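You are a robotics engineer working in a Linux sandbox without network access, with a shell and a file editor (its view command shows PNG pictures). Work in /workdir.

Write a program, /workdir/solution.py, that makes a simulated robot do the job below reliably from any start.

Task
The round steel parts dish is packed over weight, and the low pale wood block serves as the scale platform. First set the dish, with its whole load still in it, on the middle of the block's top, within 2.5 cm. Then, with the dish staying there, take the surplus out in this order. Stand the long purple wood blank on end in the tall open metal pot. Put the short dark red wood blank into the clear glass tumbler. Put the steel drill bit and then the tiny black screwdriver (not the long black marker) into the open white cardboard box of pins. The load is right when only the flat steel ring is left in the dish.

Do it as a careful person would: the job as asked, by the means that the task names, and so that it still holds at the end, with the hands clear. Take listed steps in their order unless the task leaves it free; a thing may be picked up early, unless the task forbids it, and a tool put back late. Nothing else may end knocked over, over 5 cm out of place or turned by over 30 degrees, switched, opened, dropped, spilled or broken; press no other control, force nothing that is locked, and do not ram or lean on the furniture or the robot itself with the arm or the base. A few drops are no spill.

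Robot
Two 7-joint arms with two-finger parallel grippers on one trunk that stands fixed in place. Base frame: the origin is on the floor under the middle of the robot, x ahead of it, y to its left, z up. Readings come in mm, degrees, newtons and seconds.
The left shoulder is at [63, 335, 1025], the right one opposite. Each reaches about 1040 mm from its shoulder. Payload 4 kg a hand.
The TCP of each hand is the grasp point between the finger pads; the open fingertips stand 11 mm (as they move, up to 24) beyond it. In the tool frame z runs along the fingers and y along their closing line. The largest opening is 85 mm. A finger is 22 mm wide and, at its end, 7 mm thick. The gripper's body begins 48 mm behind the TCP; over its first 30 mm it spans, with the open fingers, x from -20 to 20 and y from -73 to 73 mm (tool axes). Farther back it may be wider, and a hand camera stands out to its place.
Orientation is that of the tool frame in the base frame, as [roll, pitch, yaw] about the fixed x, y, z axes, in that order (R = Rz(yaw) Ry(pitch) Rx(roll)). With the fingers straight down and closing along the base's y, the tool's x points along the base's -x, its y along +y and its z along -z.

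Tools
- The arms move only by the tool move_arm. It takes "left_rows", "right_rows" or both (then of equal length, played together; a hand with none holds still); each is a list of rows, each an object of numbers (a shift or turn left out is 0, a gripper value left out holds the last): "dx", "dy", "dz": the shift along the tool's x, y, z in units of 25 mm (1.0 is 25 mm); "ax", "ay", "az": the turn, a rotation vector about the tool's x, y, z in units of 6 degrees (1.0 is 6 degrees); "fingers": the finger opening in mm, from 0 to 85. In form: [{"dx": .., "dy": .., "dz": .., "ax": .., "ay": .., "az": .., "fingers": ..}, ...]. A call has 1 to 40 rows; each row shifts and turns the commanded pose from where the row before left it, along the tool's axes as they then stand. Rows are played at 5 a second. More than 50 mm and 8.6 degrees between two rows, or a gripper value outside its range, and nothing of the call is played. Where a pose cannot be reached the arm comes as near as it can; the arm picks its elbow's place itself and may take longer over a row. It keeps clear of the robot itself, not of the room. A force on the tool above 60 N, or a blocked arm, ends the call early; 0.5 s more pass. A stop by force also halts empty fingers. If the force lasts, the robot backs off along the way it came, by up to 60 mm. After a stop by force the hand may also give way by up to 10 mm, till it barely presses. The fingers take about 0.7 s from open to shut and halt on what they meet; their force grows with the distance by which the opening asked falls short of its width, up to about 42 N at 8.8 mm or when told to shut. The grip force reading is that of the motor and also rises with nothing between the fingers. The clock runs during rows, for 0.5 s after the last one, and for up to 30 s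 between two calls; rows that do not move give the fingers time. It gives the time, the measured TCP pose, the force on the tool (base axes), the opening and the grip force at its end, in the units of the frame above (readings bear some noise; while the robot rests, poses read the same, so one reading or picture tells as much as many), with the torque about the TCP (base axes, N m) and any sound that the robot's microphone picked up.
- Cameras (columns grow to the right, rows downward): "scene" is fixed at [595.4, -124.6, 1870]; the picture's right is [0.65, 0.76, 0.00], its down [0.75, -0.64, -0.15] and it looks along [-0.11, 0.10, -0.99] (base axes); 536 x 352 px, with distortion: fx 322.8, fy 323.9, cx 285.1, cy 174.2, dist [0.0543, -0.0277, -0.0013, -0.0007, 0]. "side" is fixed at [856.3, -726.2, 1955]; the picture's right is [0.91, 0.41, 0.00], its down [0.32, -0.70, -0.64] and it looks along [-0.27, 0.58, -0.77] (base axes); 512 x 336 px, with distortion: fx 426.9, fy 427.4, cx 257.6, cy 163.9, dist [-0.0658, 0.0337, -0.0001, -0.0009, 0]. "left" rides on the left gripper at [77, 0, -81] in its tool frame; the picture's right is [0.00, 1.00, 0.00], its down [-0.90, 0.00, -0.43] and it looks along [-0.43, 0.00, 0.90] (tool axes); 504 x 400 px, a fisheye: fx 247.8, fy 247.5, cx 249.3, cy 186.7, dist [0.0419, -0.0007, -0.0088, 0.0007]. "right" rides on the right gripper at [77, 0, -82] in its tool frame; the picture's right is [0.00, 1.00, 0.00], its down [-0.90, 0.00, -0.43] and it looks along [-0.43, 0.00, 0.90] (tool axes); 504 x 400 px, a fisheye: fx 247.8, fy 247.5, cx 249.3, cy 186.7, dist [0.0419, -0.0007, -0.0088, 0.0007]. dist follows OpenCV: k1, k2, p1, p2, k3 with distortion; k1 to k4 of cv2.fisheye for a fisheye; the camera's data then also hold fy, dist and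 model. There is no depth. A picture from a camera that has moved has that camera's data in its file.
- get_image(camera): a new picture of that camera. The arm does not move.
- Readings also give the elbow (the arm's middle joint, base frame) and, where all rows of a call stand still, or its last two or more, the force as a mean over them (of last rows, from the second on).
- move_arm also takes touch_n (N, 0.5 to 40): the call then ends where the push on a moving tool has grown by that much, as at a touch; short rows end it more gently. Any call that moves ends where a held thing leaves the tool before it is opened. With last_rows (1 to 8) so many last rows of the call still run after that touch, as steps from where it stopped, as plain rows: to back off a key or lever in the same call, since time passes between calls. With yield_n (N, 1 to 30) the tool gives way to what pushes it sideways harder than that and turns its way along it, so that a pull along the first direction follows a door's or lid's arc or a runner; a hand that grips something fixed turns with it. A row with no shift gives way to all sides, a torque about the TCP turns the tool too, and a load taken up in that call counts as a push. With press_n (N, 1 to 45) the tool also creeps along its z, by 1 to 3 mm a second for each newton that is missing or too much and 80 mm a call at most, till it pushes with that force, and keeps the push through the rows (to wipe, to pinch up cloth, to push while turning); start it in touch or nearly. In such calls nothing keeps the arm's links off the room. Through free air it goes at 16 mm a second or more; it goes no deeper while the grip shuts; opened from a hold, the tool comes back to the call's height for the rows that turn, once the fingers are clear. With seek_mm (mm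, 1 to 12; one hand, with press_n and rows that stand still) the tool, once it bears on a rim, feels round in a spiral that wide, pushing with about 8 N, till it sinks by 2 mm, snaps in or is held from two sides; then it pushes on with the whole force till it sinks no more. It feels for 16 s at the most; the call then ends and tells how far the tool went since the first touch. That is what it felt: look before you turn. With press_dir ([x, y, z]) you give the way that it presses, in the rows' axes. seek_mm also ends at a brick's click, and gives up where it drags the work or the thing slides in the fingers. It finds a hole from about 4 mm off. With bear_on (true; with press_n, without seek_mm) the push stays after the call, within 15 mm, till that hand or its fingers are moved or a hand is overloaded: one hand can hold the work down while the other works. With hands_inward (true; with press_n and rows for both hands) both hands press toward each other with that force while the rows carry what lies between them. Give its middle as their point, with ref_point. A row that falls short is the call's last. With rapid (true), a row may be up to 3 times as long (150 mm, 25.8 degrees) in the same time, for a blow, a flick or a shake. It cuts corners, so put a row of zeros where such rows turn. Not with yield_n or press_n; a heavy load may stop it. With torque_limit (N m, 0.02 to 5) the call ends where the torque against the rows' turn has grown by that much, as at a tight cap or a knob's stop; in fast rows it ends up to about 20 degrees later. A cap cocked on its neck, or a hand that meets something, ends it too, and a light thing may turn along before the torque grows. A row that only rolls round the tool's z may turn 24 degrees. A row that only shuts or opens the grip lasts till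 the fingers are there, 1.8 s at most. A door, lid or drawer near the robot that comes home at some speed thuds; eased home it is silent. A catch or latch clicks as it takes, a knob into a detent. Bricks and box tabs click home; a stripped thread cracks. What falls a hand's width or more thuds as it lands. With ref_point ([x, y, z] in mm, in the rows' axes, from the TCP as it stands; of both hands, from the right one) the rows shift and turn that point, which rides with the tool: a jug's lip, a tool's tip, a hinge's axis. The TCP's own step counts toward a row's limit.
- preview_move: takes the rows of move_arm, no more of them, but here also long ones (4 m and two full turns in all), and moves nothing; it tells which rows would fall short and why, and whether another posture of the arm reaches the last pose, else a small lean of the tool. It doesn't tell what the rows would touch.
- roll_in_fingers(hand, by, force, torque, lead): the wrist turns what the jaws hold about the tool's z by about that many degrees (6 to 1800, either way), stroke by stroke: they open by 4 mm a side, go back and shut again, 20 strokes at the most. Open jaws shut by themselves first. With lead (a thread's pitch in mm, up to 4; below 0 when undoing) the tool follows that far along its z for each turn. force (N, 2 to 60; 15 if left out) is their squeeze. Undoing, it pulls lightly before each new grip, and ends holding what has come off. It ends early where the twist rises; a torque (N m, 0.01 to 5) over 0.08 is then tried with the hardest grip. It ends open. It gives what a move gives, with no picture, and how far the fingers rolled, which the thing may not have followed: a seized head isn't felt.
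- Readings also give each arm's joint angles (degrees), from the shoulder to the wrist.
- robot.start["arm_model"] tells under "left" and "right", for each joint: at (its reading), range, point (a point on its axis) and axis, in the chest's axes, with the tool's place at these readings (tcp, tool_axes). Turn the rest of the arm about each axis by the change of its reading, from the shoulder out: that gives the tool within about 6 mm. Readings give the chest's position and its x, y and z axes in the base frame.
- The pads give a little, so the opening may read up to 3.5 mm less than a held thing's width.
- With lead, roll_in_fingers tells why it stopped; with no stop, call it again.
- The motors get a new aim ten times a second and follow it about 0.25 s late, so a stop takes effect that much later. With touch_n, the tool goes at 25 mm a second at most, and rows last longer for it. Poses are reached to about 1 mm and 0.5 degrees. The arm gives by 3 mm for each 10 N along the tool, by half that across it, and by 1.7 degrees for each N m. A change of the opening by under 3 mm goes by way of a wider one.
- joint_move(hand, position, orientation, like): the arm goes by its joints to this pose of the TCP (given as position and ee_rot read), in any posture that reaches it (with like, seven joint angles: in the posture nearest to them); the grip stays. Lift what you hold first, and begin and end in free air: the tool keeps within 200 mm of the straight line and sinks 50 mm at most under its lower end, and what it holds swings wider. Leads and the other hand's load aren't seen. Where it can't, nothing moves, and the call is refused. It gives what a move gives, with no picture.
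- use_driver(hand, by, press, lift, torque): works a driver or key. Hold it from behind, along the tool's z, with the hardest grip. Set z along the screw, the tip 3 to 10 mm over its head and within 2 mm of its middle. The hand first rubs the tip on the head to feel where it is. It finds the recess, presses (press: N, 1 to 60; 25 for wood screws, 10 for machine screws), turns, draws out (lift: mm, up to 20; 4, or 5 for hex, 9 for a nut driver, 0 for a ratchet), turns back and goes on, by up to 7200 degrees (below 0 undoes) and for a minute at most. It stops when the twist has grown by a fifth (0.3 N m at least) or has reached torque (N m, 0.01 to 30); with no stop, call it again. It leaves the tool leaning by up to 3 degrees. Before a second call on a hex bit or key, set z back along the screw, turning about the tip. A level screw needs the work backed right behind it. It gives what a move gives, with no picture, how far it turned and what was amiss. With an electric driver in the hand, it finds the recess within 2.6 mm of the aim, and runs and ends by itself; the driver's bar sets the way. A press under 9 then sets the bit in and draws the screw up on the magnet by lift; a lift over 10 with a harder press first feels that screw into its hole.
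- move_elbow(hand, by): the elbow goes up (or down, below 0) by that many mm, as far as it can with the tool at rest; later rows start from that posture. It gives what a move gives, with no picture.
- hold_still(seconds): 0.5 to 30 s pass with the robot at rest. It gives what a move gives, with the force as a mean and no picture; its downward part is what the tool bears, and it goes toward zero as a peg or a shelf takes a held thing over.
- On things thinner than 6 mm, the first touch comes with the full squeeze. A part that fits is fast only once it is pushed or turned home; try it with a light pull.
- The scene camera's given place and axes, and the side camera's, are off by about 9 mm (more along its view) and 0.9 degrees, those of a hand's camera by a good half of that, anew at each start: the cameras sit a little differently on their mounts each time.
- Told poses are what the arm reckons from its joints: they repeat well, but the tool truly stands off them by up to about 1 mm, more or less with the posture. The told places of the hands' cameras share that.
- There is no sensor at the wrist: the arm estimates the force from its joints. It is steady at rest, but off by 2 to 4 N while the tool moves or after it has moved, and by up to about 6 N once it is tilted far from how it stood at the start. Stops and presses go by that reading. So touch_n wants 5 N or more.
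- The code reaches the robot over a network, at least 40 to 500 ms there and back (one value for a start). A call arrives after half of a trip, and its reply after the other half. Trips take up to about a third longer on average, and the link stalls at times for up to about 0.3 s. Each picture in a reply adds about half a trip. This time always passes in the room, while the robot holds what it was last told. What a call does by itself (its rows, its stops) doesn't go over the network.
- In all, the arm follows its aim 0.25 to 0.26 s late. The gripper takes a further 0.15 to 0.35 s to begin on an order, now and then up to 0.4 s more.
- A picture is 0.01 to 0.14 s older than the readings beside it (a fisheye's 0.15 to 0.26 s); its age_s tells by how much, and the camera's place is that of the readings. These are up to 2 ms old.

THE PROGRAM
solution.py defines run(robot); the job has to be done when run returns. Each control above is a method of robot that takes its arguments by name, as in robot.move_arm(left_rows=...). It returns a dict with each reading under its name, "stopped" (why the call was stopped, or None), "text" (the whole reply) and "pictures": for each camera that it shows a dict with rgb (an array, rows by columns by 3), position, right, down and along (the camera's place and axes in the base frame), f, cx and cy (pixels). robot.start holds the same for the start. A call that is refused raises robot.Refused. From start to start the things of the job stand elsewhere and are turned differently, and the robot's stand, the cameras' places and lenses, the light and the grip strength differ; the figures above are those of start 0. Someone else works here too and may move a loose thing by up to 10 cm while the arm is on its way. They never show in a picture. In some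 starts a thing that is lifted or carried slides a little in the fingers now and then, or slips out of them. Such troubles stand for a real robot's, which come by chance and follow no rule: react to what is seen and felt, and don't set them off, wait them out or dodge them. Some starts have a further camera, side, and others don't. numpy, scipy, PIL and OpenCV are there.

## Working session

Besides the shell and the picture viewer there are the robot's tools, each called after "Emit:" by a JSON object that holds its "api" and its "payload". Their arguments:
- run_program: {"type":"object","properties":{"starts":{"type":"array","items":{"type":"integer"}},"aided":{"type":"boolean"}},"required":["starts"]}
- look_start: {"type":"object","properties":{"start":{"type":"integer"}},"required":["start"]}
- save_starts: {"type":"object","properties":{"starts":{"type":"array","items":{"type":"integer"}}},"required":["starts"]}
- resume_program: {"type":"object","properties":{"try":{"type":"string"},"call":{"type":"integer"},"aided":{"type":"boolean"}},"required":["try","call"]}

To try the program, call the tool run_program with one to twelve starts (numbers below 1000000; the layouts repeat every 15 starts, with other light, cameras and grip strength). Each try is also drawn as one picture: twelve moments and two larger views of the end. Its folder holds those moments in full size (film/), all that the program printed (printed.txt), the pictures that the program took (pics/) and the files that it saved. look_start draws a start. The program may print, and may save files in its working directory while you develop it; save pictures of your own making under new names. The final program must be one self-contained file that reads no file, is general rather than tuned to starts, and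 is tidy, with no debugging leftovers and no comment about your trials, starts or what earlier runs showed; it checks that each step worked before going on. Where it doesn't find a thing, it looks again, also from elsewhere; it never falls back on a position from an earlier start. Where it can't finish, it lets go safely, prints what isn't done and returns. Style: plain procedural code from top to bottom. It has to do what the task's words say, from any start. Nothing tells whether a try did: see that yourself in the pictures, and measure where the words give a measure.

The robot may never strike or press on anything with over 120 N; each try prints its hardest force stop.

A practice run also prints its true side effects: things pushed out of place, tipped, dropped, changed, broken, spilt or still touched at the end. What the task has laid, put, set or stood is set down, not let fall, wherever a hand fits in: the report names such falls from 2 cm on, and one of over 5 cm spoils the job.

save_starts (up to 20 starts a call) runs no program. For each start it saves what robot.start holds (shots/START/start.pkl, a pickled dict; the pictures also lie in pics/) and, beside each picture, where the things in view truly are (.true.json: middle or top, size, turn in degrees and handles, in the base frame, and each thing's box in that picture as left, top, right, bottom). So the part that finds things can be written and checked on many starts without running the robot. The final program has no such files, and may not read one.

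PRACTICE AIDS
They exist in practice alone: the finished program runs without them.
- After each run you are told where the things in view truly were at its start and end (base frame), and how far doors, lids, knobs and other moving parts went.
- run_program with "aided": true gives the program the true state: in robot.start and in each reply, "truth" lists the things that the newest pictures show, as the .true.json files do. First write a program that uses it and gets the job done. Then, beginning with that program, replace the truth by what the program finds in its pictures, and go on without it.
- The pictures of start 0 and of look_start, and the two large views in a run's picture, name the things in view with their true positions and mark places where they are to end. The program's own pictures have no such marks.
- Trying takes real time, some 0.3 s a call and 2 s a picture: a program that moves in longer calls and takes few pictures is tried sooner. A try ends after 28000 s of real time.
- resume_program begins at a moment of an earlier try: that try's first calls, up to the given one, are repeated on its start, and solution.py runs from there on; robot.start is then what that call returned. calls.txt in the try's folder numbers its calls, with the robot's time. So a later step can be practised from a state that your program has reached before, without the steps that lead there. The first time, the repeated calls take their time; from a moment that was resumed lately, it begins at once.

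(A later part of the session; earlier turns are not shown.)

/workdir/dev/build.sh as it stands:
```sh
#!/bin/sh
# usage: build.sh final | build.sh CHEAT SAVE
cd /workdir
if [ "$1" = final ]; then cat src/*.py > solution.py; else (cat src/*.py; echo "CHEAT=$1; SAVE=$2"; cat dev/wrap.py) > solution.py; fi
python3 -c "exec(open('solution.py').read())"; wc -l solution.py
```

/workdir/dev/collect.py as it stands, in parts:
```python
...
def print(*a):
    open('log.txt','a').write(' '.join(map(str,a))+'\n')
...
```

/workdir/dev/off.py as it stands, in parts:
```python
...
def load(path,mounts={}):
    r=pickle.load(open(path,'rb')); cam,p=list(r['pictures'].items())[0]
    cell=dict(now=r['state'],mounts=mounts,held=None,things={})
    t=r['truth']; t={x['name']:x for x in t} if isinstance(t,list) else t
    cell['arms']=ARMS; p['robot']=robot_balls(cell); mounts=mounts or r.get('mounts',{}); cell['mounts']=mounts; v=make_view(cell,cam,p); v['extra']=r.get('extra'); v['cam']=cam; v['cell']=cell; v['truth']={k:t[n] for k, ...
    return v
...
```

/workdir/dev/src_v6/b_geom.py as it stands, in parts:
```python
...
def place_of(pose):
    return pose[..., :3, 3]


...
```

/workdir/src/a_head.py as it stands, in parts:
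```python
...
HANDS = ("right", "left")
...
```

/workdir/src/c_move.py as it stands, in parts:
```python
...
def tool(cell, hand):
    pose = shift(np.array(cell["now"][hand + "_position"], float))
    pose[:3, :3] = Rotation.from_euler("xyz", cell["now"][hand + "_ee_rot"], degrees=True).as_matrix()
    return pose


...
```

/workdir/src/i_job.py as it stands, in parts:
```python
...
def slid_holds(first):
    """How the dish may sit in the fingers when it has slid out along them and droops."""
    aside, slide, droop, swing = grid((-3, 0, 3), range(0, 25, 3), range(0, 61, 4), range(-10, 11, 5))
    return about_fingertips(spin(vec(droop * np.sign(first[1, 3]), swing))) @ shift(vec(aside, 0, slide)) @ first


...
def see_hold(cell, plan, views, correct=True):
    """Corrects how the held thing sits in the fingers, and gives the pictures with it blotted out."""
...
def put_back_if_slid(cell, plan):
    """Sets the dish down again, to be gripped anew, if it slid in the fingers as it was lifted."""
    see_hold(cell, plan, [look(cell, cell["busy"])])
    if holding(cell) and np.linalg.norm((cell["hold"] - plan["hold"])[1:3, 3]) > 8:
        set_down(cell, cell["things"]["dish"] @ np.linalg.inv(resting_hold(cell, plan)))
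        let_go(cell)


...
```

```bash
cd /workdir && sed -i 's/range(0, 61, 4), range(-10, 11, 5))/range(0, 61, 4), range(-25, 26, 5))/; s/\[1:3, 3\]) > 8:/[1:3, 3]) > 7:/' src/i_job.py && cat > dev/h4.py <<'EOF'
exec(open('/workdir/dev/off.py').read())
for R in sorted(glob.glob('/workdir/runs/0[12]*_start*'))[::-1]:
    first=None
    for f in sorted(glob.glob(R+'/v*.pkl'))[:14]:
        r=pickle.load(open(f,'rb')); ex=r.get('extra')
        if not ex or not ex.get('held'): continue
        h,(n,X)=list(ex['held'].items())[0]
        if n!='dish': continue
        if list(r['pictures'])[0] not in HANDS: continue
        if first is None: first=hold=X
        v=load(f); T=tool(v['cell'],h); c=dict(v['cell'],held='dish',busy=h,hold=hold); t=time.process_time()
        see_hold(c,dict(hold=first),[v]); hold=c['hold']; p=T@hold; tr=v['truth'].get('dish')
        dev=place_of(hold)-place_of(first)
        if np.linalg.norm(dev[1:])>5 or '026' in R: print(f[14:],'dev',dev.round(1),'tilt %.0f'%np.degrees(np.arccos(p[2,2])),'err',None if tr is None else ((place_of(p)-tr['centre']).round(1),tr['tilt']),'%.1fs'%(time.process_time()-t),flush=True)
EOF
timeout 560 python3 dev/h4.py
```

```text
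026_start9/v11.pkl dev [ 2.5  0.4 15.1] tilt 1 err (array([ 1.7,  0.9, -1.4]), 2) 0.3s
026_start9/v12.pkl dev [ 2.8  0.4 15.5] tilt 1 err (array([ 2.1,  1.5, -1.1]), 2) 0.3s
026_start8/v11.pkl dev [ -0.1 -11.1  35.5] tilt 13 err (array([ 2.1, -1.4, -2.9]), 14) 0.3s
026_start7/v11.pkl dev [  4.5 -29.7  43.3] tilt 32 err (array([ 4.8, -5.7,  3.8]), 34) 0.3s
026_start7/v12.pkl dev [  5.5 -40.4  47. ] tilt 40 err (array([ 5.8, -4.2,  5.6]), 43) 0.3s
026_start6/v11.pkl dev [  1.1 -12.2  35.1] tilt 14 err (array([ 1.5, -0.2, -3.7]), 15) 0.3s
026_start5/v11.pkl dev [ 1.3 13.1 31.3] tilt 16 err (array([0.8, 1.6, 0.6]), 16) 0.5s
026_start4/v11.pkl dev [ 2.  -2.  16.4] tilt 3 err (array([ 0.6, -1.1,  1.6]), 4) 0.5s
026_start4/v12.pkl dev [ 2.  -2.  17.2] tilt 3 err (array([-0.1, -1. ,  2.1]), 4) 0.4s
026_start3/v11.pkl dev [-12.6  29.7  42.6] tilt 32 err (array([0.2, 1. , 2.6]), 32) 0.4s
026_start3/v12.pkl dev [-10.1  44.1  50. ] tilt 41 err (array([0.7, 1.9, 1.1]), 44) 0.4s
026_start2/v11.pkl dev [ 0.  -0.7 -1.9] tilt 1 err (array([ 29.2, -10.2,  57.3]), 35) 0.4s
026_start11/v11.pkl dev [ 0.3  0.7 19.2] tilt 2 err (array([ 0.3,  3.4, -1.5]), 3) 0.5s
026_start11/v12.pkl dev [ 0.6  1.3 17.8] tilt 2 err (array([-0.9,  1.9,  0.9]), 3) 0.5s
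026_start10/v11.pkl dev [ 2.2 14.3 31.1] tilt 17 err (array([-0.7,  2. , -0.6]), 19) 0.4s
026_start1/v11.pkl dev [ 1.8 -5.8 23.9] tilt 8 err (array([ 0.5, -1. ,  2.1]), 9) 0.3s
014_start64/v11.pkl dev [1.1 0.8 8. ] tilt 1 err None 0.5s
014_start64/v12.pkl dev [1.6 1.6 8.4] tilt 2 err None 0.5s
014_start63/v12.pkl dev [-1.7  0.2  5.6] tilt 3 err None 0.5s
010_start49/v09.pkl dev [1.  0.8 6.8] tilt 2 err None 0.5s
010_start48/v08.pkl dev [-1.2 -0.4  8.6] tilt 4 err None 0.5s
010_start48/v09.pkl dev [-0.8 -0.6  8.7] tilt 3 err None 0.5s
```

```bash
cd /workdir && dev/build.sh final && cp solution.py dev/final_candidate3.py && cp -r src dev/src_v7 && md5sum solution.py && awk 'length>120' solution.py; python3 -m pyflakes solution.py 2>&1 | head; sed -n '/^def about_fingertips/,/^def put_aside/p' solution.py
```

```text
1322 solution.py
a7360b27ed335fc3efcba6bad6766c05  solution.py
python3.13: No module named pyflakes
def about_fingertips(turn):
    return shift(vec(z=20)) @ shift(-place_of(turn)) @ turn @ shift(vec(z=-20))


def slid_holds(first):
    """How the dish may sit in the fingers when it has slid out along them and droops."""
    aside, slide, droop, swing = grid((-3, 0, 3), range(0, 25, 3), range(0, 61, 4), range(-25, 26, 5))
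    return about_fingertips(spin(vec(droop * np.sign(first[1, 3]), swing))) @ shift(vec(aside, 0, slide)) @ first


def resting_hold(cell, plan):
    """How the held thing will sit in the fingers once it is set down; a drooping dish comes level again."""
    hold = cell["hold"]
    return about_fingertips(plan["hold"] @ np.linalg.inv(hold)) @ hold if cell["held"] == "dish" else hold


def see_hold(cell, plan, views, correct=True):
    """Corrects how the held thing sits in the fingers, and gives the pictures with it blotted out."""
    name, now = cell["held"], tool(cell, cell["busy"])
    if correct:
        axes, spread = now @ shift(vec(z=15)), (3, 0.5, 2, 2 if name == "dish" else 0, 4, 0)
        pose, fit = refit(views, name, now @ cell["hold"], axes, spread)
        if name == "dish":
            guesses = now @ slid_holds(plan["hold"])
            likeliest = guesses[np.argsort(-edge_fit(views, name, guesses, 2))[:4]]
            slid, slid_fit = max((refit(views, name, guess, axes, spread) for guess in likeliest), key=lambda f: f[1])
            pose = slid if slid_fit > max(fit + 0.03, 0.22) else pose
        cell["hold"] = np.linalg.inv(now) @ pose
    return blot(views, {name: now @ cell["hold"]})


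def hover(cell, plan):
    """Brings the held thing to just over its place, as hold and place are now known."""
    things, name, hand = cell["things"], cell["held"], cell["busy"]
    places = spots_for(things, name, plan["yaw"])
    release, cost = best_release(cell, things, hand, name, resting_hold(cell, plan), places, plan["release"])
    if cost == np.inf:
        return False
    top = things[JOBS[name]][2, 3] + HALF[JOBS[name]][2]
    above = raised(release, top + 22 - lowest(release, tool_balls(cell, hand)))
    plan["release"], now = release, tool(cell, hand)
    if apart(now, above) < 15 and np.linalg.norm(turn_between(now, above)) < 10:
        return not follow(cell, hand, line(now, above, 10))
    return travel(cell, hand, above, [release])


def set_down(cell, release):
    """Lowers the held thing into its place; a rod that catches on the rim is eased along its length."""
    name = cell["held"]
    left = lower(cell, raised(release, -2))
    if name == "dish" and left >= 14:
        left = lower(cell, raised(release, -2))
    for nudge in (0, 9, -9):
        if name in RODS and 14 <= left < 34 and holding(cell):
            goal = shift(nudge * (release @ cell["hold"])[:3, 0] * (1, 1, 0)) @ release
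            lower(cell, raised(goal, left + 4))
            left = lower(cell, raised(goal, -2))
    return left < (14 if name in BLANKS else 34)


def put_back_if_slid(cell, plan):
    """Sets the dish down again, to be gripped anew, if it slid in the fingers as it was lifted."""
    see_hold(cell, plan, [look(cell, cell["busy"])])
    if holding(cell) and np.linalg.norm((cell["hold"] - plan["hold"])[1:3, 3]) > 7:
        set_down(cell, cell["things"]["dish"] @ np.linalg.inv(resting_hold(cell, plan)))
        let_go(cell)


def put(cell, plan):
    """Takes the held thing to its place and lets go of it there, if that can be done."""
    things, hand, name = cell["things"], cell["busy"], cell["held"]
    goal = JOBS[name]
    for _ in range(4):
        views = inspect(cell, goal, turn=plan["release"]) if holding(cell) else []
        if not (views and holding(cell) and relocate(cell, see_hold(cell, plan, views), goal) and hover(cell, plan)):
            continue
        views = see_hold(cell, plan, [look(cell, hand)], name not in RODS)
        gone = is_missing(views, goal, things[goal], 8) if goal in VESSELS else shows_elsewhere(cell, views, goal)
        if gone or not holding(cell) or not hover(cell, plan):
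            continue
        above = tool(cell, hand)
        if set_down(cell, plan["release"]) and holding(cell):
            let_go(cell)
            return
        if holding(cell):
            follow(cell, hand, line(tool(cell, hand), above, 15))


def put_aside(cell, plan):
```

Emit:
{"api": "run_program", "payload": {"starts": [122,123,124,125,126,127,128,129,130,131,132,133]}}

```text
start 122: the program ran to its end; ended at 278 s after 202 calls; force stops 0; side effects: none; picture: runs/027_start122/film.png
truly, at the start (base frame, mm): steel parts dish middle [612.0, 120.0, 921.0], turned -90.0 degrees; low wood block middle [674.0, -199.0, 922.0], turned 174.0 degrees; purple wood blank middle [612.0, 119.0, 936.0], turned -90.0 degrees; tin pot middle [873.0, -188.0, 950.0], turned 22.0 degrees; red hardwood blank middle [642.0, 127.0, 924.0], turned -91.0 degrees; tumbler middle [517.0, -235.0, 946.0], turned -103.0 degrees; 20 mm Forstner bit middle [606.0, 98.0, 922.0], turned -109.0 degrees; box of panel pins middle [472.0, -101.0, 926.0], turned 4.0 degrees; mini screwdriver middle [612.0, 157.0, 918.0], turned -87.0 degrees; opener plate middle [612.0, 120.0, 915.0], turned -91.0 degrees; wax tin lid middle [582.0, 350.0, 931.0], turned -90.0 degrees; wax tin middle [582.0, 350.0, 916.0], turned -90.0 degrees
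truly, at the end (base frame, mm): steel parts dish middle [674.0, -199.0, 966.0], turned -93.0 degrees; low wood block middle [674.0, -199.0, 922.0], turned 175.0 degrees; purple wood blank middle [873.0, -191.0, 967.0], turned -86.0 degrees; tin pot middle [873.0, -188.0, 950.0], turned 22.0 degrees; red hardwood blank middle [516.0, -235.0, 922.0], turned 1.0 degrees; tumbler middle [517.0, -235.0, 946.0], turned -103.0 degrees; 20 mm Forstner bit middle [471.0, -100.0, 911.0], turned -71.0 degrees; box of panel pins middle [472.0, -101.0, 926.0], turned 4.0 degrees; mini screwdriver middle [470.0, -99.0, 922.0], turned -85.0 degrees; black marker cap middle [532.0, -474.0, 907.0], turned -167.0 degrees; black marker middle [546.0, -532.0, 906.0], turned -167.0 degrees; wax tin lid middle [582.0, 350.0, 931.0], turned -90.0 degrees; cotton rag middle [595.0, 558.0, 901.0], its own corners [[482.0, 647.0, 901.0], [504.0, 451.0, 901.0], [701.0, 472.0, 901.0], [679.0, 668.0, 901.0]], 100% lying open; wax tin middle [582.0, 350.0, 916.0], turned -90.0 degrees
Done: only the ring is left in the dish on the block.

start 123: the program ran to its end; ended at 297 s after 202 calls; force stops 0; side effects: none; picture: runs/027_start123/film.png
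truly, at the start (base frame, mm): steel parts dish middle [662.0, 120.0, 921.0], turned -90.0 degrees; low wood block middle [672.0, -270.0, 922.0], turned 139.0 degrees; purple wood blank middle [662.0, 119.0, 936.0], turned -90.0 degrees; tin pot middle [938.0, -80.0, 950.0], turned 67.0 degrees; red hardwood blank middle [692.0, 127.0, 924.0], turned -91.0 degrees; tumbler middle [521.0, -194.0, 946.0], turned 8.0 degrees; 20 mm Forstner bit middle [656.0, 98.0, 922.0], turned -109.0 degrees; box of panel pins middle [732.0, -90.0, 926.0], turned -51.0 degrees; mini screwdriver middle [662.0, 157.0, 918.0], turned -87.0 degrees; opener plate middle [662.0, 120.0, 915.0], turned -91.0 degrees; wax tin lid middle [632.0, 350.0, 931.0], turned -90.0 degrees; wax tin middle [632.0, 350.0, 916.0], turned -90.0 degrees
truly, at the end (base frame, mm): steel parts dish middle [672.0, -270.0, 966.0], turned -114.0 degrees; low wood block middle [673.0, -270.0, 922.0], turned 138.0 degrees; purple wood blank middle [939.0, -79.0, 967.0], turned -161.0 degrees; tin pot middle [938.0, -80.0, 950.0], turned 67.0 degrees; red hardwood blank middle [527.0, -189.0, 941.0], turned 30.0 degrees; tumbler middle [521.0, -194.0, 946.0], turned 8.0 degrees; 20 mm Forstner bit middle [739.0, -87.0, 911.0], turned -156.0 degrees; box of panel pins middle [732.0, -90.0, 926.0], turned -51.0 degrees; mini screwdriver middle [754.0, -72.0, 908.0], turned -142.0 degrees; black marker cap middle [582.0, -474.0, 907.0], turned -167.0 degrees; black marker middle [596.0, -533.0, 906.0], turned -167.0 degrees; wax tin lid middle [632.0, 350.0, 931.0], turned -90.0 degrees; cotton rag middle [645.0, 558.0, 901.0], its own corners [[532.0, 647.0, 901.0], [554.0, 451.0, 901.0], [751.0, 472.0, 901.0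], [730.0, 668.0, 901.0]], 100% lying open; wax tin middle [632.0, 350.0, 916.0], turned -90.0 degrees; opener plate middle [672.0, -270.0, 960.0], turned -115.0 degrees
Done: only the ring is left in the dish on the block.

start 124: the program ran to its end; ended at 352 s after 204 calls; force stops 0; side effects: none; picture: runs/027_start124/film.png
truly, at the start (base frame, mm): steel parts dish middle [662.0, 170.0, 921.0], turned -90.0 degrees; low wood block middle [616.0, -8.0, 922.0], turned 158.0 degrees; purple wood blank middle [662.0, 169.0, 936.0], turned -90.0 degrees; tin pot middle [943.0, 31.0, 950.0], turned -147.0 degrees; red hardwood blank middle [692.0, 177.0, 924.0], turned -91.0 degrees; tumbler middle [543.0, -249.0, 946.0], turned -124.0 degrees; 20 mm Forstner bit middle [656.0, 148.0, 922.0], turned -109.0 degrees; box of panel pins middle [509.0, 202.0, 926.0], turned 77.0 degrees; mini screwdriver middle [662.0, 207.0, 918.0], turned -87.0 degrees; wax tin lid middle [632.0, 400.0, 931.0], turned -90.0 degrees; wax tin middle [632.0, 400.0, 916.0], turned -90.0 degrees; opener plate middle [662.0, 170.0, 915.0], turned -91.0 degrees
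truly, at the end (base frame, mm): steel parts dish middle [615.0, -8.0, 966.0], turned -86.0 degrees; low wood block middle [616.0, -8.0, 922.0], turned 158.0 degrees; purple wood blank middle [945.0, 32.0, 967.0], turned 28.0 degrees; tin pot middle [943.0, 31.0, 950.0], turned -147.0 degrees; red hardwood blank middle [544.0, -251.0, 922.0], turned 0.0 degrees; tumbler middle [544.0, -250.0, 946.0], turned -124.0 degrees; 20 mm Forstner bit middle [510.0, 200.0, 911.0], turned -10.0 degrees; box of panel pins middle [509.0, 202.0, 926.0], turned 77.0 degrees; mini screwdriver middle [497.0, 204.0, 908.0], turned -16.0 degrees; black marker middle [596.0, -483.0, 906.0], turned -167.0 degrees; black marker cap middle [582.0, -424.0, 907.0], turned -167.0 degrees; wax tin lid middle [632.0, 400.0, 931.0], turned -90.0 degrees; wax tin middle [632.0, 400.0, 916.0], turned -90.0 degrees; cotton rag middle [645.0, 608.0, 901.0], its own corners [[532.0, 697.0, 901.0], [554.0, 501.0, 901.0], [751.0, 522.0, 901.0], [730.0, 718.0, 901.0]], 100% lying open
truly, parts that move: right finish cupboard door turns from 0 (shut) to 108 (open) degrees: 0 at the start, 0 to 0 on the way, 0 at the end; top tool unit drawer slides from 0 (shut) to 475 (open) mm: 0 at the start, 0 to 0 on the way, 0 at the end
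Done: only the ring is left in the dish on the block.

start 125: the program ran to its end; ended at 339 s after 206 calls; force stops 0; side effects: none; picture: runs/027_start125/film.png
truly, at the start (base frame, mm): steel parts dish middle [612.0, 120.0, 921.0], turned -90.0 degrees; low wood block middle [491.0, -180.0, 922.0], turned 89.0 degrees; purple wood blank middle [612.0, 119.0, 936.0], turned -90.0 degrees; tin pot middle [896.0, 82.0, 950.0], turned -166.0 degrees; red hardwood blank middle [642.0, 127.0, 924.0], turned -91.0 degrees; tumbler middle [677.0, -228.0, 946.0], turned 2.0 degrees; 20 mm Forstner bit middle [606.0, 98.0, 922.0], turned -109.0 degrees; box of panel pins middle [549.0, -59.0, 926.0], turned 67.0 degrees; mini screwdriver middle [612.0, 157.0, 918.0], turned -87.0 degrees; opener plate middle [612.0, 120.0, 915.0], turned -91.0 degrees; wax tin lid middle [582.0, 350.0, 931.0], turned -90.0 degrees; wax tin middle [582.0, 350.0, 916.0], turned -90.0 degrees
truly, at the end (base frame, mm): steel parts dish middle [490.0, -181.0, 966.0], turned -92.0 degrees; low wood block middle [491.0, -180.0, 922.0], turned 89.0 degrees; purple wood blank middle [898.0, 82.0, 967.0], turned 2.0 degrees; tin pot middle [896.0, 82.0, 950.0], turned -166.0 degrees; red hardwood blank middle [676.0, -229.0, 922.0], turned -4.0 degrees; tumbler middle [677.0, -228.0, 946.0], turned 2.0 degrees; 20 mm Forstner bit middle [549.0, -55.0, 911.0], turned -10.0 degrees; box of panel pins middle [549.0, -59.0, 926.0], turned 67.0 degrees; mini screwdriver middle [546.0, -61.0, 923.0], turned -22.0 degrees; black marker cap middle [532.0, -474.0, 907.0], turned -167.0 degrees; black marker middle [546.0, -532.0, 906.0], turned -167.0 degrees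; wax tin lid middle [582.0, 350.0, 931.0], turned -90.0 degrees; cotton rag middle [595.0, 558.0, 901.0], its own corners [[482.0, 647.0, 901.0], [504.0, 451.0, 901.0], [701.0, 472.0, 901.0], [680.0, 668.0, 901.0]], 100% lying open; wax tin middle [582.0, 350.0, 916.0], turned -90.0 degrees; opener plate middle [491.0, -181.0, 960.0], turned -92.0 degrees
truly, parts that move: top tool unit drawer slides from 0 (shut) to 475 (open) mm: 0 at the start, 0 to 0 on the way, 0 at the end
Done: only the ring is left in the dish on the block.

start 126: the program ran to its end; ended at 344 s after 202 calls; force stops 0; side effects: none; picture: runs/027_start126/film.png
truly, at the start (base frame, mm): steel parts dish middle [662.0, 170.0, 921.0], turned -90.0 degrees; low wood block middle [551.0, -130.0, 922.0], turned 126.0 degrees; purple wood blank middle [662.0, 169.0, 936.0], turned -90.0 degrees; tin pot middle [845.0, -130.0, 950.0], turned 117.0 degrees; red hardwood blank middle [692.0, 177.0, 924.0], turned -91.0 degrees; tumbler middle [518.0, -318.0, 946.0], turned -161.0 degrees; 20 mm Forstner bit middle [656.0, 148.0, 922.0], turned -109.0 degrees; box of panel pins middle [629.0, 33.0, 926.0], turned 10.0 degrees; mini screwdriver middle [662.0, 207.0, 918.0], turned -87.0 degrees
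truly, at the end (base frame, mm): steel parts dish middle [550.0, -130.0, 966.0], turned -89.0 degrees; low wood block middle [551.0, -130.0, 922.0], turned 126.0 degrees; purple wood blank middle [847.0, -132.0, 967.0], turned -64.0 degrees; tin pot middle [845.0, -130.0, 950.0], turned 117.0 degrees; red hardwood blank middle [519.0, -319.0, 922.0], turned 178.0 degrees; tumbler middle [519.0, -318.0, 946.0], turned -161.0 degrees; 20 mm Forstner bit middle [632.0, 36.0, 911.0], turned -67.0 degrees; box of panel pins middle [629.0, 33.0, 926.0], turned 10.0 degrees; mini screwdriver middle [630.0, 35.0, 922.0], turned -79.0 degrees; black marker middle [596.0, -482.0, 906.0], turned -167.0 degrees; black marker cap middle [582.0, -424.0, 907.0], turned -167.0 degrees; wax tin lid middle [632.0, 400.0, 931.0], turned -90.0 degrees; wax tin middle [632.0, 400.0, 916.0], turned -90.0 degrees; cotton rag middle [645.0, 608.0, 901.0], its own corners [[532.0, 697.0, 901.0], [554.0, 501.0, 901.0], [751.0, 522.0, 901.0], [729.0, 718.0, 901.0]], 100% lying open
truly, parts that move: top tool unit drawer slides from 0 (shut) to 475 (open) mm: 0 at the start, 0 to 0 on the way, 0 at the end
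Done: only the ring is left in the dish on the block.

start 127: the program ran to its end; ended at 355 s after 204 calls; force stops 0; side effects: none; picture: runs/027_start127/film.png
truly, at the start (base frame, mm): steel parts dish middle [662.0, 170.0, 921.0], turned -90.0 degrees; low wood block middle [526.0, -83.0, 922.0], turned 114.0 degrees; purple wood blank middle [662.0, 169.0, 936.0], turned -90.0 degrees; tin pot middle [914.0, -12.0, 950.0], turned 90.0 degrees; red hardwood blank middle [692.0, 177.0, 924.0], turned -91.0 degrees; tumbler middle [699.0, -202.0, 946.0], turned 159.0 degrees; 20 mm Forstner bit middle [656.0, 148.0, 922.0], turned -109.0 degrees; box of panel pins middle [633.0, -8.0, 926.0], turned 92.0 degrees; mini screwdriver middle [662.0, 207.0, 918.0], turned -87.0 degrees
truly, at the end (base frame, mm): steel parts dish middle [525.0, -83.0, 966.0], turned -87.0 degrees; low wood block middle [526.0, -83.0, 922.0], turned 114.0 degrees; purple wood blank middle [913.0, -12.0, 967.0], turned 52.0 degrees; tin pot middle [914.0, -12.0, 950.0], turned 90.0 degrees; red hardwood blank middle [699.0, -203.0, 922.0], turned 1.0 degrees; tumbler middle [699.0, -202.0, 946.0], turned 159.0 degrees; 20 mm Forstner bit middle [631.0, -13.0, 911.0], turned -164.0 degrees; box of panel pins middle [633.0, -8.0, 926.0], turned 92.0 degrees; mini screwdriver middle [631.0, -6.0, 923.0], turned -178.0 degrees; black marker middle [596.0, -483.0, 906.0], turned -167.0 degrees; black marker cap middle [582.0, -424.0, 907.0], turned -167.0 degrees; wax tin lid middle [632.0, 400.0, 931.0], turned -90.0 degrees; wax tin middle [632.0, 400.0, 916.0], turned -90.0 degrees; cotton rag middle [645.0, 608.0, 901.0], its own corners [[532.0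, 697.0, 901.0], [554.0, 501.0, 901.0], [751.0, 522.0, 901.0], [730.0, 718.0, 901.0]], 100% lying open
truly, parts that move: top tool unit drawer slides from 0 (shut) to 475 (open) mm: 0 at the start, 0 to 0 on the way, 0 at the end
Done: only the ring is left in the dish on the block.

start 128: the program ran to its end; ended at 431 s after 218 calls; force stops 0; side effects: none; picture: runs/027_start128/film.png
truly, at the start (base frame, mm): steel parts dish middle [662.0, 170.0, 921.0], turned -90.0 degrees; low wood block middle [566.0, -111.0, 922.0], turned -107.0 degrees; purple wood blank middle [662.0, 169.0, 936.0], turned -90.0 degrees; tin pot middle [908.0, 221.0, 950.0], turned -105.0 degrees; red hardwood blank middle [692.0, 177.0, 924.0], turned -91.0 degrees; tumbler middle [699.0, -124.0, 946.0], turned 21.0 degrees; 20 mm Forstner bit middle [656.0, 148.0, 922.0], turned -109.0 degrees; box of panel pins middle [570.0, 25.0, 926.0], turned 167.0 degrees; mini screwdriver middle [662.0, 207.0, 918.0], turned -87.0 degrees; opener plate middle [662.0, 170.0, 915.0], turned -91.0 degrees
truly, at the end (base frame, mm): steel parts dish middle [565.0, -112.0, 966.0], turned -90.0 degrees; low wood block middle [566.0, -111.0, 922.0], turned -107.0 degrees; purple wood blank middle [909.0, 223.0, 967.0], turned -123.0 degrees; tin pot middle [908.0, 221.0, 950.0], turned -105.0 degrees; red hardwood blank middle [699.0, -123.0, 922.0], turned 29.0 degrees; tumbler middle [699.0, -124.0, 946.0], turned 21.0 degrees; 20 mm Forstner bit middle [577.0, 22.0, 911.0], turned -91.0 degrees; box of panel pins middle [570.0, 25.0, 926.0], turned 167.0 degrees; mini screwdriver middle [570.0, 26.0, 922.0], turned -101.0 degrees; black marker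 middle [596.0, -482.0, 906.0], turned -167.0 degrees; black marker cap middle [582.0, -424.0, 907.0], turned -167.0 degrees; wax tin lid middle [632.0, 400.0, 931.0], turned -90.0 degrees; wax tin middle [632.0, 400.0, 916.0], turned -90.0 degrees; cotton rag middle [645.0, 608.0, 901.0], its own corners [[532.0, 697.0, 901.0], [554.0, 501.0, 901.0], [751.0, 522.0, 901.0], [729.0, 718.0, 901.0]], 100% lying open
truly, parts that move: right finish cupboard door turns from 0 (shut) to 108 (open) degrees: 0 at the start, 0 to 0 on the way, 0 at the end; top tool unit drawer slides from 0 (shut) to 475 (open) mm: 0 at the start, 0 to 0 on the way, 0 at the end
Done: only the ring is left in the dish on the block.

start 129: the program ran to its end; ended at 280 s after 202 calls; force stops 0; side effects: none; picture: runs/027_start129/film.png
truly, at the start (base frame, mm): steel parts dish middle [662.0, 170.0, 921.0], turned -90.0 degrees; low wood block middle [692.0, -94.0, 922.0], turned 69.0 degrees; purple wood blank middle [662.0, 169.0, 936.0], turned -90.0 degrees; tin pot middle [821.0, 21.0, 950.0], turned -17.0 degrees; red hardwood blank middle [692.0, 177.0, 924.0], turned -91.0 degrees; tumbler middle [692.0, -444.0, 946.0], turned -17.0 degrees; 20 mm Forstner bit middle [656.0, 148.0, 922.0], turned -109.0 degrees; box of panel pins middle [539.0, 13.0, 926.0], turned 131.0 degrees; mini screwdriver middle [662.0, 207.0, 918.0], turned -87.0 degrees; opener plate middle [662.0, 170.0, 915.0], turned -91.0 degrees
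truly, at the end (base frame, mm): steel parts dish middle [690.0, -94.0, 966.0], turned -88.0 degrees; low wood block middle [692.0, -94.0, 922.0], turned 69.0 degrees; purple wood blank middle [823.0, 24.0, 967.0], turned 124.0 degrees; tin pot middle [821.0, 21.0, 950.0], turned -17.0 degrees; red hardwood blank middle [695.0, -445.0, 937.0], turned 1.0 degrees; tumbler middle [692.0, -444.0, 946.0], turned -17.0 degrees; 20 mm Forstner bit middle [535.0, 10.0, 911.0], turned -135.0 degrees; box of panel pins middle [539.0, 13.0, 926.0], turned 131.0 degrees; mini screwdriver middle [561.0, 31.0, 908.0], turned -138.0 degrees; black marker middle [596.0, -483.0, 906.0], turned -167.0 degrees; black marker cap middle [582.0, -424.0, 907.0], turned -167.0 degrees; wax tin lid middle [632.0, 400.0, 931.0], turned -90.0 degrees; wax tin middle [632.0, 400.0, 916.0], turned -90.0 degrees; cotton rag middle [645.0, 608.0, 901.0], its own corners [[532.0, 697.0, 901.0], [554.0, 501.0, 901.0], [751.0, 522.0, 901.0], [730.0, 718.0, 901.0]], 100% lying open
Done: only the ring is left in the dish on the block.

start 130: the program ran to its end; ended at 328 s after 202 calls; force stops 0; side effects: none; picture: runs/027_start130/film.png
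truly, at the start (base frame, mm): steel parts dish middle [662.0, 170.0, 921.0], turned -90.0 degrees; low wood block middle [681.0, -183.0, 922.0], turned -96.0 degrees; purple wood blank middle [662.0, 169.0, 936.0], turned -90.0 degrees; tin pot middle [778.0, -89.0, 950.0], turned 93.0 degrees; red hardwood blank middle [692.0, 177.0, 924.0], turned -91.0 degrees; tumbler middle [702.0, -363.0, 946.0], turned 147.0 degrees; 20 mm Forstner bit middle [656.0, 148.0, 922.0], turned -109.0 degrees; box of panel pins middle [547.0, 7.0, 926.0], turned 155.0 degrees; mini screwdriver middle [662.0, 207.0, 918.0], turned -87.0 degrees
truly, at the end (base frame, mm): steel parts dish middle [682.0, -184.0, 966.0], turned -87.0 degrees; low wood block middle [682.0, -183.0, 922.0], turned -97.0 degrees; purple wood blank middle [777.0, -90.0, 967.0], turned -145.0 degrees; tin pot middle [778.0, -89.0, 950.0], turned 93.0 degrees; red hardwood blank middle [707.0, -361.0, 940.0], turned 0.0 degrees; tumbler middle [702.0, -363.0, 946.0], turned 147.0 degrees; 20 mm Forstner bit middle [546.0, 4.0, 911.0], turned -102.0 degrees; box of panel pins middle [547.0, 7.0, 926.0], turned 155.0 degrees; mini screwdriver middle [560.0, 32.0, 908.0], turned -115.0 degrees; black marker middle [596.0, -483.0, 906.0], turned -167.0 degrees; black marker cap middle [582.0, -424.0, 907.0], turned -167.0 degrees; wax tin lid middle [632.0, 400.0, 931.0], turned -90.0 degrees; wax tin middle [632.0, 400.0, 916.0], turned -90.0 degrees; cotton rag middle [645.0, 608.0, 901.0], its own corners [[532.0, 697.0, 901.0], [554.0, 501.0, 901.0], [751.0, 522.0, 901.0], [730.0, 718.0, 901.0]], 100% lying open
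Done: only the ring is left in the dish on the block.

start 131: the program ran to its end; ended at 326 s after 202 calls; force stops 0; side effects: none; picture: runs/027_start131/film.png
truly, at the start (base frame, mm): steel parts dish middle [612.0, 170.0, 921.0], turned -90.0 degrees; low wood block middle [567.0, -301.0, 922.0], turned -51.0 degrees; purple wood blank middle [612.0, 169.0, 936.0], turned -90.0 degrees; tin pot middle [884.0, 30.0, 950.0], turned -35.0 degrees; red hardwood blank middle [642.0, 177.0, 924.0], turned -91.0 degrees; tumbler middle [687.0, -83.0, 946.0], turned 64.0 degrees; 20 mm Forstner bit middle [606.0, 148.0, 922.0], turned -109.0 degrees; box of panel pins middle [529.0, -149.0, 926.0], turned -129.0 degrees; mini screwdriver middle [612.0, 207.0, 918.0], turned -87.0 degrees; opener plate middle [612.0, 170.0, 915.0], turned -91.0 degrees; wax tin lid middle [582.0, 400.0, 931.0], turned -90.0 degrees; wax tin middle [582.0, 400.0, 916.0], turned -90.0 degrees
truly, at the end (base frame, mm): steel parts dish middle [567.0, -302.0, 966.0], turned -94.0 degrees; low wood block middle [567.0, -301.0, 922.0], turned -51.0 degrees; purple wood blank middle [887.0, 30.0, 967.0], turned -2.0 degrees; tin pot middle [884.0, 30.0, 950.0], turned -35.0 degrees; red hardwood blank middle [694.0, -79.0, 941.0], turned 31.0 degrees; tumbler middle [687.0, -83.0, 946.0], turned 64.0 degrees; 20 mm Forstner bit middle [531.0, -147.0, 911.0], turned -25.0 degrees; box of panel pins middle [529.0, -149.0, 926.0], turned -129.0 degrees; mini screwdriver middle [530.0, -151.0, 922.0], turned -37.0 degrees; black marker middle [546.0, -482.0, 906.0], turned -167.0 degrees; wax tin lid middle [582.0, 400.0, 931.0], turned -90.0 degrees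; black marker cap middle [532.0, -424.0, 907.0], turned -167.0 degrees; wax tin middle [582.0, 400.0, 916.0], turned -90.0 degrees; opener plate middle [566.0, -303.0, 960.0], turned -94.0 degrees; cotton rag middle [595.0, 608.0, 901.0], its own corners [[482.0, 697.0, 901.0], [504.0, 501.0, 901.0], [701.0, 522.0, 901.0], [679.0, 718.0, 901.0]], 100% lying open
truly, parts that move: top tool unit drawer slides from 0 (shut) to 475 (open) mm: 0 at the start, 0 to 0 on the way, 0 at the end
Done: only the ring is left in the dish on the block.

start 132: the program ran to its end; ended at 313 s after 202 calls; force stops 0; side effects: none; picture: runs/027_start132/film.png
truly, at the start (base frame, mm): steel parts dish middle [612.0, 120.0, 921.0], turned -90.0 degrees; low wood block middle [468.0, -333.0, 922.0], turned -36.0 degrees; purple wood blank middle [612.0, 119.0, 936.0], turned -90.0 degrees; tin pot middle [684.0, -171.0, 950.0], turned 34.0 degrees; red hardwood blank middle [642.0, 127.0, 924.0], turned -91.0 degrees; tumbler middle [556.0, -202.0, 946.0], turned -18.0 degrees; 20 mm Forstner bit middle [606.0, 98.0, 922.0], turned -109.0 degrees; box of panel pins middle [524.0, -80.0, 926.0], turned 153.0 degrees; mini screwdriver middle [612.0, 157.0, 918.0], turned -87.0 degrees; opener plate middle [612.0, 120.0, 915.0], turned -91.0 degrees; wax tin lid middle [582.0, 350.0, 931.0], turned -90.0 degrees; wax tin middle [582.0, 350.0, 916.0], turned -90.0 degrees
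truly, at the end (base frame, mm): steel parts dish middle [468.0, -334.0, 966.0], turned -93.0 degrees; low wood block middle [468.0, -333.0, 922.0], turned -36.0 degrees; purple wood blank middle [683.0, -170.0, 967.0], turned 97.0 degrees; tin pot middle [684.0, -171.0, 950.0], turned 34.0 degrees; red hardwood blank middle [555.0, -203.0, 922.0], turned 31.0 degrees; tumbler middle [556.0, -202.0, 946.0], turned -18.0 degrees; 20 mm Forstner bit middle [532.0, -75.0, 911.0], turned 54.0 degrees; box of panel pins middle [524.0, -80.0, 926.0], turned 153.0 degrees; mini screwdriver middle [518.0, -87.0, 908.0], turned 63.0 degrees; opener plate middle [468.0, -334.0, 960.0], turned -93.0 degrees; black marker cap middle [532.0, -474.0, 907.0], turned -167.0 degrees; black marker middle [546.0, -532.0, 906.0], turned -167.0 degrees; wax tin lid middle [582.0, 350.0, 931.0], turned -90.0 degrees; cotton rag middle [595.0, 558.0, 901.0], its own corners [[482.0, 647.0, 901.0], [504.0, 451.0, 901.0], [701.0, 472.0, 901.0], [680.0, 668.0, 901.0]], 100% lying open; wax tin middle [582.0, 350.0, 916.0], turned -90.0 degrees
truly, parts that move: top tool unit drawer slides from 0 (shut) to 475 (open) mm: 0 at the start, 0 to 0 on the way, 0 at the end
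Done: only the ring is left in the dish on the block.

start 133: the program ran to its end; ended at 320 s after 202 calls; force stops 0; side effects: none; picture: runs/027_start133/film.png
truly, at the start (base frame, mm): steel parts dish middle [712.0, 170.0, 921.0], turned -90.0 degrees; low wood block middle [608.0, -133.0, 922.0], turned -81.0 degrees; purple wood blank middle [712.0, 169.0, 936.0], turned -90.0 degrees; tin pot middle [864.0, 90.0, 950.0], turned 24.0 degrees; red hardwood blank middle [742.0, 177.0, 924.0], turned -91.0 degrees; tumbler middle [754.0, -420.0, 946.0], turned 151.0 degrees; 20 mm Forstner bit middle [706.0, 148.0, 922.0], turned -109.0 degrees; box of panel pins middle [771.0, -80.0, 926.0], turned 149.0 degrees; mini screwdriver middle [712.0, 207.0, 918.0], turned -87.0 degrees
truly, at the end (base frame, mm): steel parts dish middle [608.0, -136.0, 966.0], turned -86.0 degrees; low wood block middle [608.0, -133.0, 922.0], turned -81.0 degrees; purple wood blank middle [866.0, 88.0, 967.0], turned -48.0 degrees; tin pot middle [864.0, 90.0, 950.0], turned 24.0 degrees; red hardwood blank middle [762.0, -420.0, 941.0], turned 0.0 degrees; tumbler middle [754.0, -420.0, 946.0], turned 151.0 degrees; 20 mm Forstner bit middle [774.0, -85.0, 911.0], turned -108.0 degrees; box of panel pins middle [771.0, -80.0, 926.0], turned 149.0 degrees; mini screwdriver middle [784.0, -55.0, 908.0], turned 59.0 degrees; black marker cap middle [632.0, -424.0, 907.0], turned -167.0 degrees; black marker middle [646.0, -483.0, 906.0], turned -167.0 degrees; wax tin lid middle [682.0, 400.0, 931.0], turned -90.0 degrees; wax tin middle [682.0, 400.0, 916.0], turned -90.0 degrees; cotton rag middle [695.0, 608.0, 901.0], its own corners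 [[582.0, 697.0, 901.0], [604.0, 501.0, 901.0], [801.0, 522.0, 901.0], [780.0, 718.0, 901.0]], 100% lying open
truly, parts that move: top tool unit drawer slides from 0 (shut) to 475 (open) mm: 0 at the start, 0 to 0 on the way, 0 at the end
Done: only the ring is left in the dish on the block.
```

```bash
cd /workdir && cat dev/ends.py; python3 dev/ends.py 027; for s in 128 125 124 127; do echo == $s; diff <(awk '{print $3,$4}' runs/027_start122/calls.txt | cut -c1-12) <(awk '{print $3,$4}' runs/027_start$s/calls.txt | cut -c1-12) | head -0; done; head -3 runs/027_start128/calls.txt; ls runs/027_start128/pics/*.png | xargs -n1 basename | tr '\n' ' '; echo; ls runs/027_start122/pics/*.png | xargs -n1 basename | tr '\n' ' '
```

```text
import sys,glob
from PIL import Image, ImageDraw
R=sorted(glob.glob(f'/workdir/runs/{sys.argv[1]}_*'),key=lambda r:int(r.split('start')[1]))
W=Image.new('RGB',(500*4,320*((len(R)+3)//4)))
for i,r in enumerate(R):
    im=Image.open(sorted(glob.glob(r+'/film/*.png'))[-1]).convert('RGB').resize((500,320))
    ImageDraw.Draw(im).text((5,5),r.split('_')[-1],fill=(255,255,0)); W.paste(im,((i%4)*500,(i//4)*320))
W.save('/tmp/a.png')
== 128
== 125
== 124
== 127
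1 0.3 s get_image
2 4.4 s move_arm
3 5.0 s preview_move
000_left.png 000_right.png 000_scene.png 000_side.png 001_scene.png 007_left.png 012_left.png 020_right.png 025_right.png 031_right.png 036_right.png 042_right.png 043_scene.png 049_scene.png 051_right.png 056_right.png 061_right.png 071_right.png 076_right.png 080_right.png 088_left.png 093_left.png 097_left.png 102_left.png 103_scene.png 108_scene.png 112_left.png 117_left.png 127_left.png 131_left.png 136_left.png 143_right.png 144_scene.png 149_scene.png 153_right.png 158_right.png 167_right.png 171_right.png 175_right.png 180_right.png 181_scene.png 186_scene.png 190_right.png 194_right.png 203_right.png 207_right.png 212_right.png 216_right.png 217_scene.png 222_scene.png 226_right.png 230_right.png 239_right.png 243_right.png 247_right.png 
000_left.png 000_right.png 000_scene.png 000_side.png 001_scene.png 007_left.png 012_left.png 019_right.png 024_right.png 029_right.png 033_right.png 039_right.png 040_scene.png 046_scene.png 048_right.png 053_right.png 058_right.png 068_right.png 072_right.png 077_right.png 083_right.png 084_scene.png 090_scene.png 095_right.png 099_right.png 109_right.png 113_right.png 118_right.png 123_right.png 124_scene.png 129_scene.png 133_right.png 138_right.png 147_right.png 151_right.png 156_right.png 160_right.png 161_scene.png 166_scene.png 170_right.png 174_right.png 183_right.png 188_right.png 192_right.png 197_right.png 198_scene.png 203_scene.png 207_right.png 211_right.png 220_right.png 224_right.png 229_right.png 
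```

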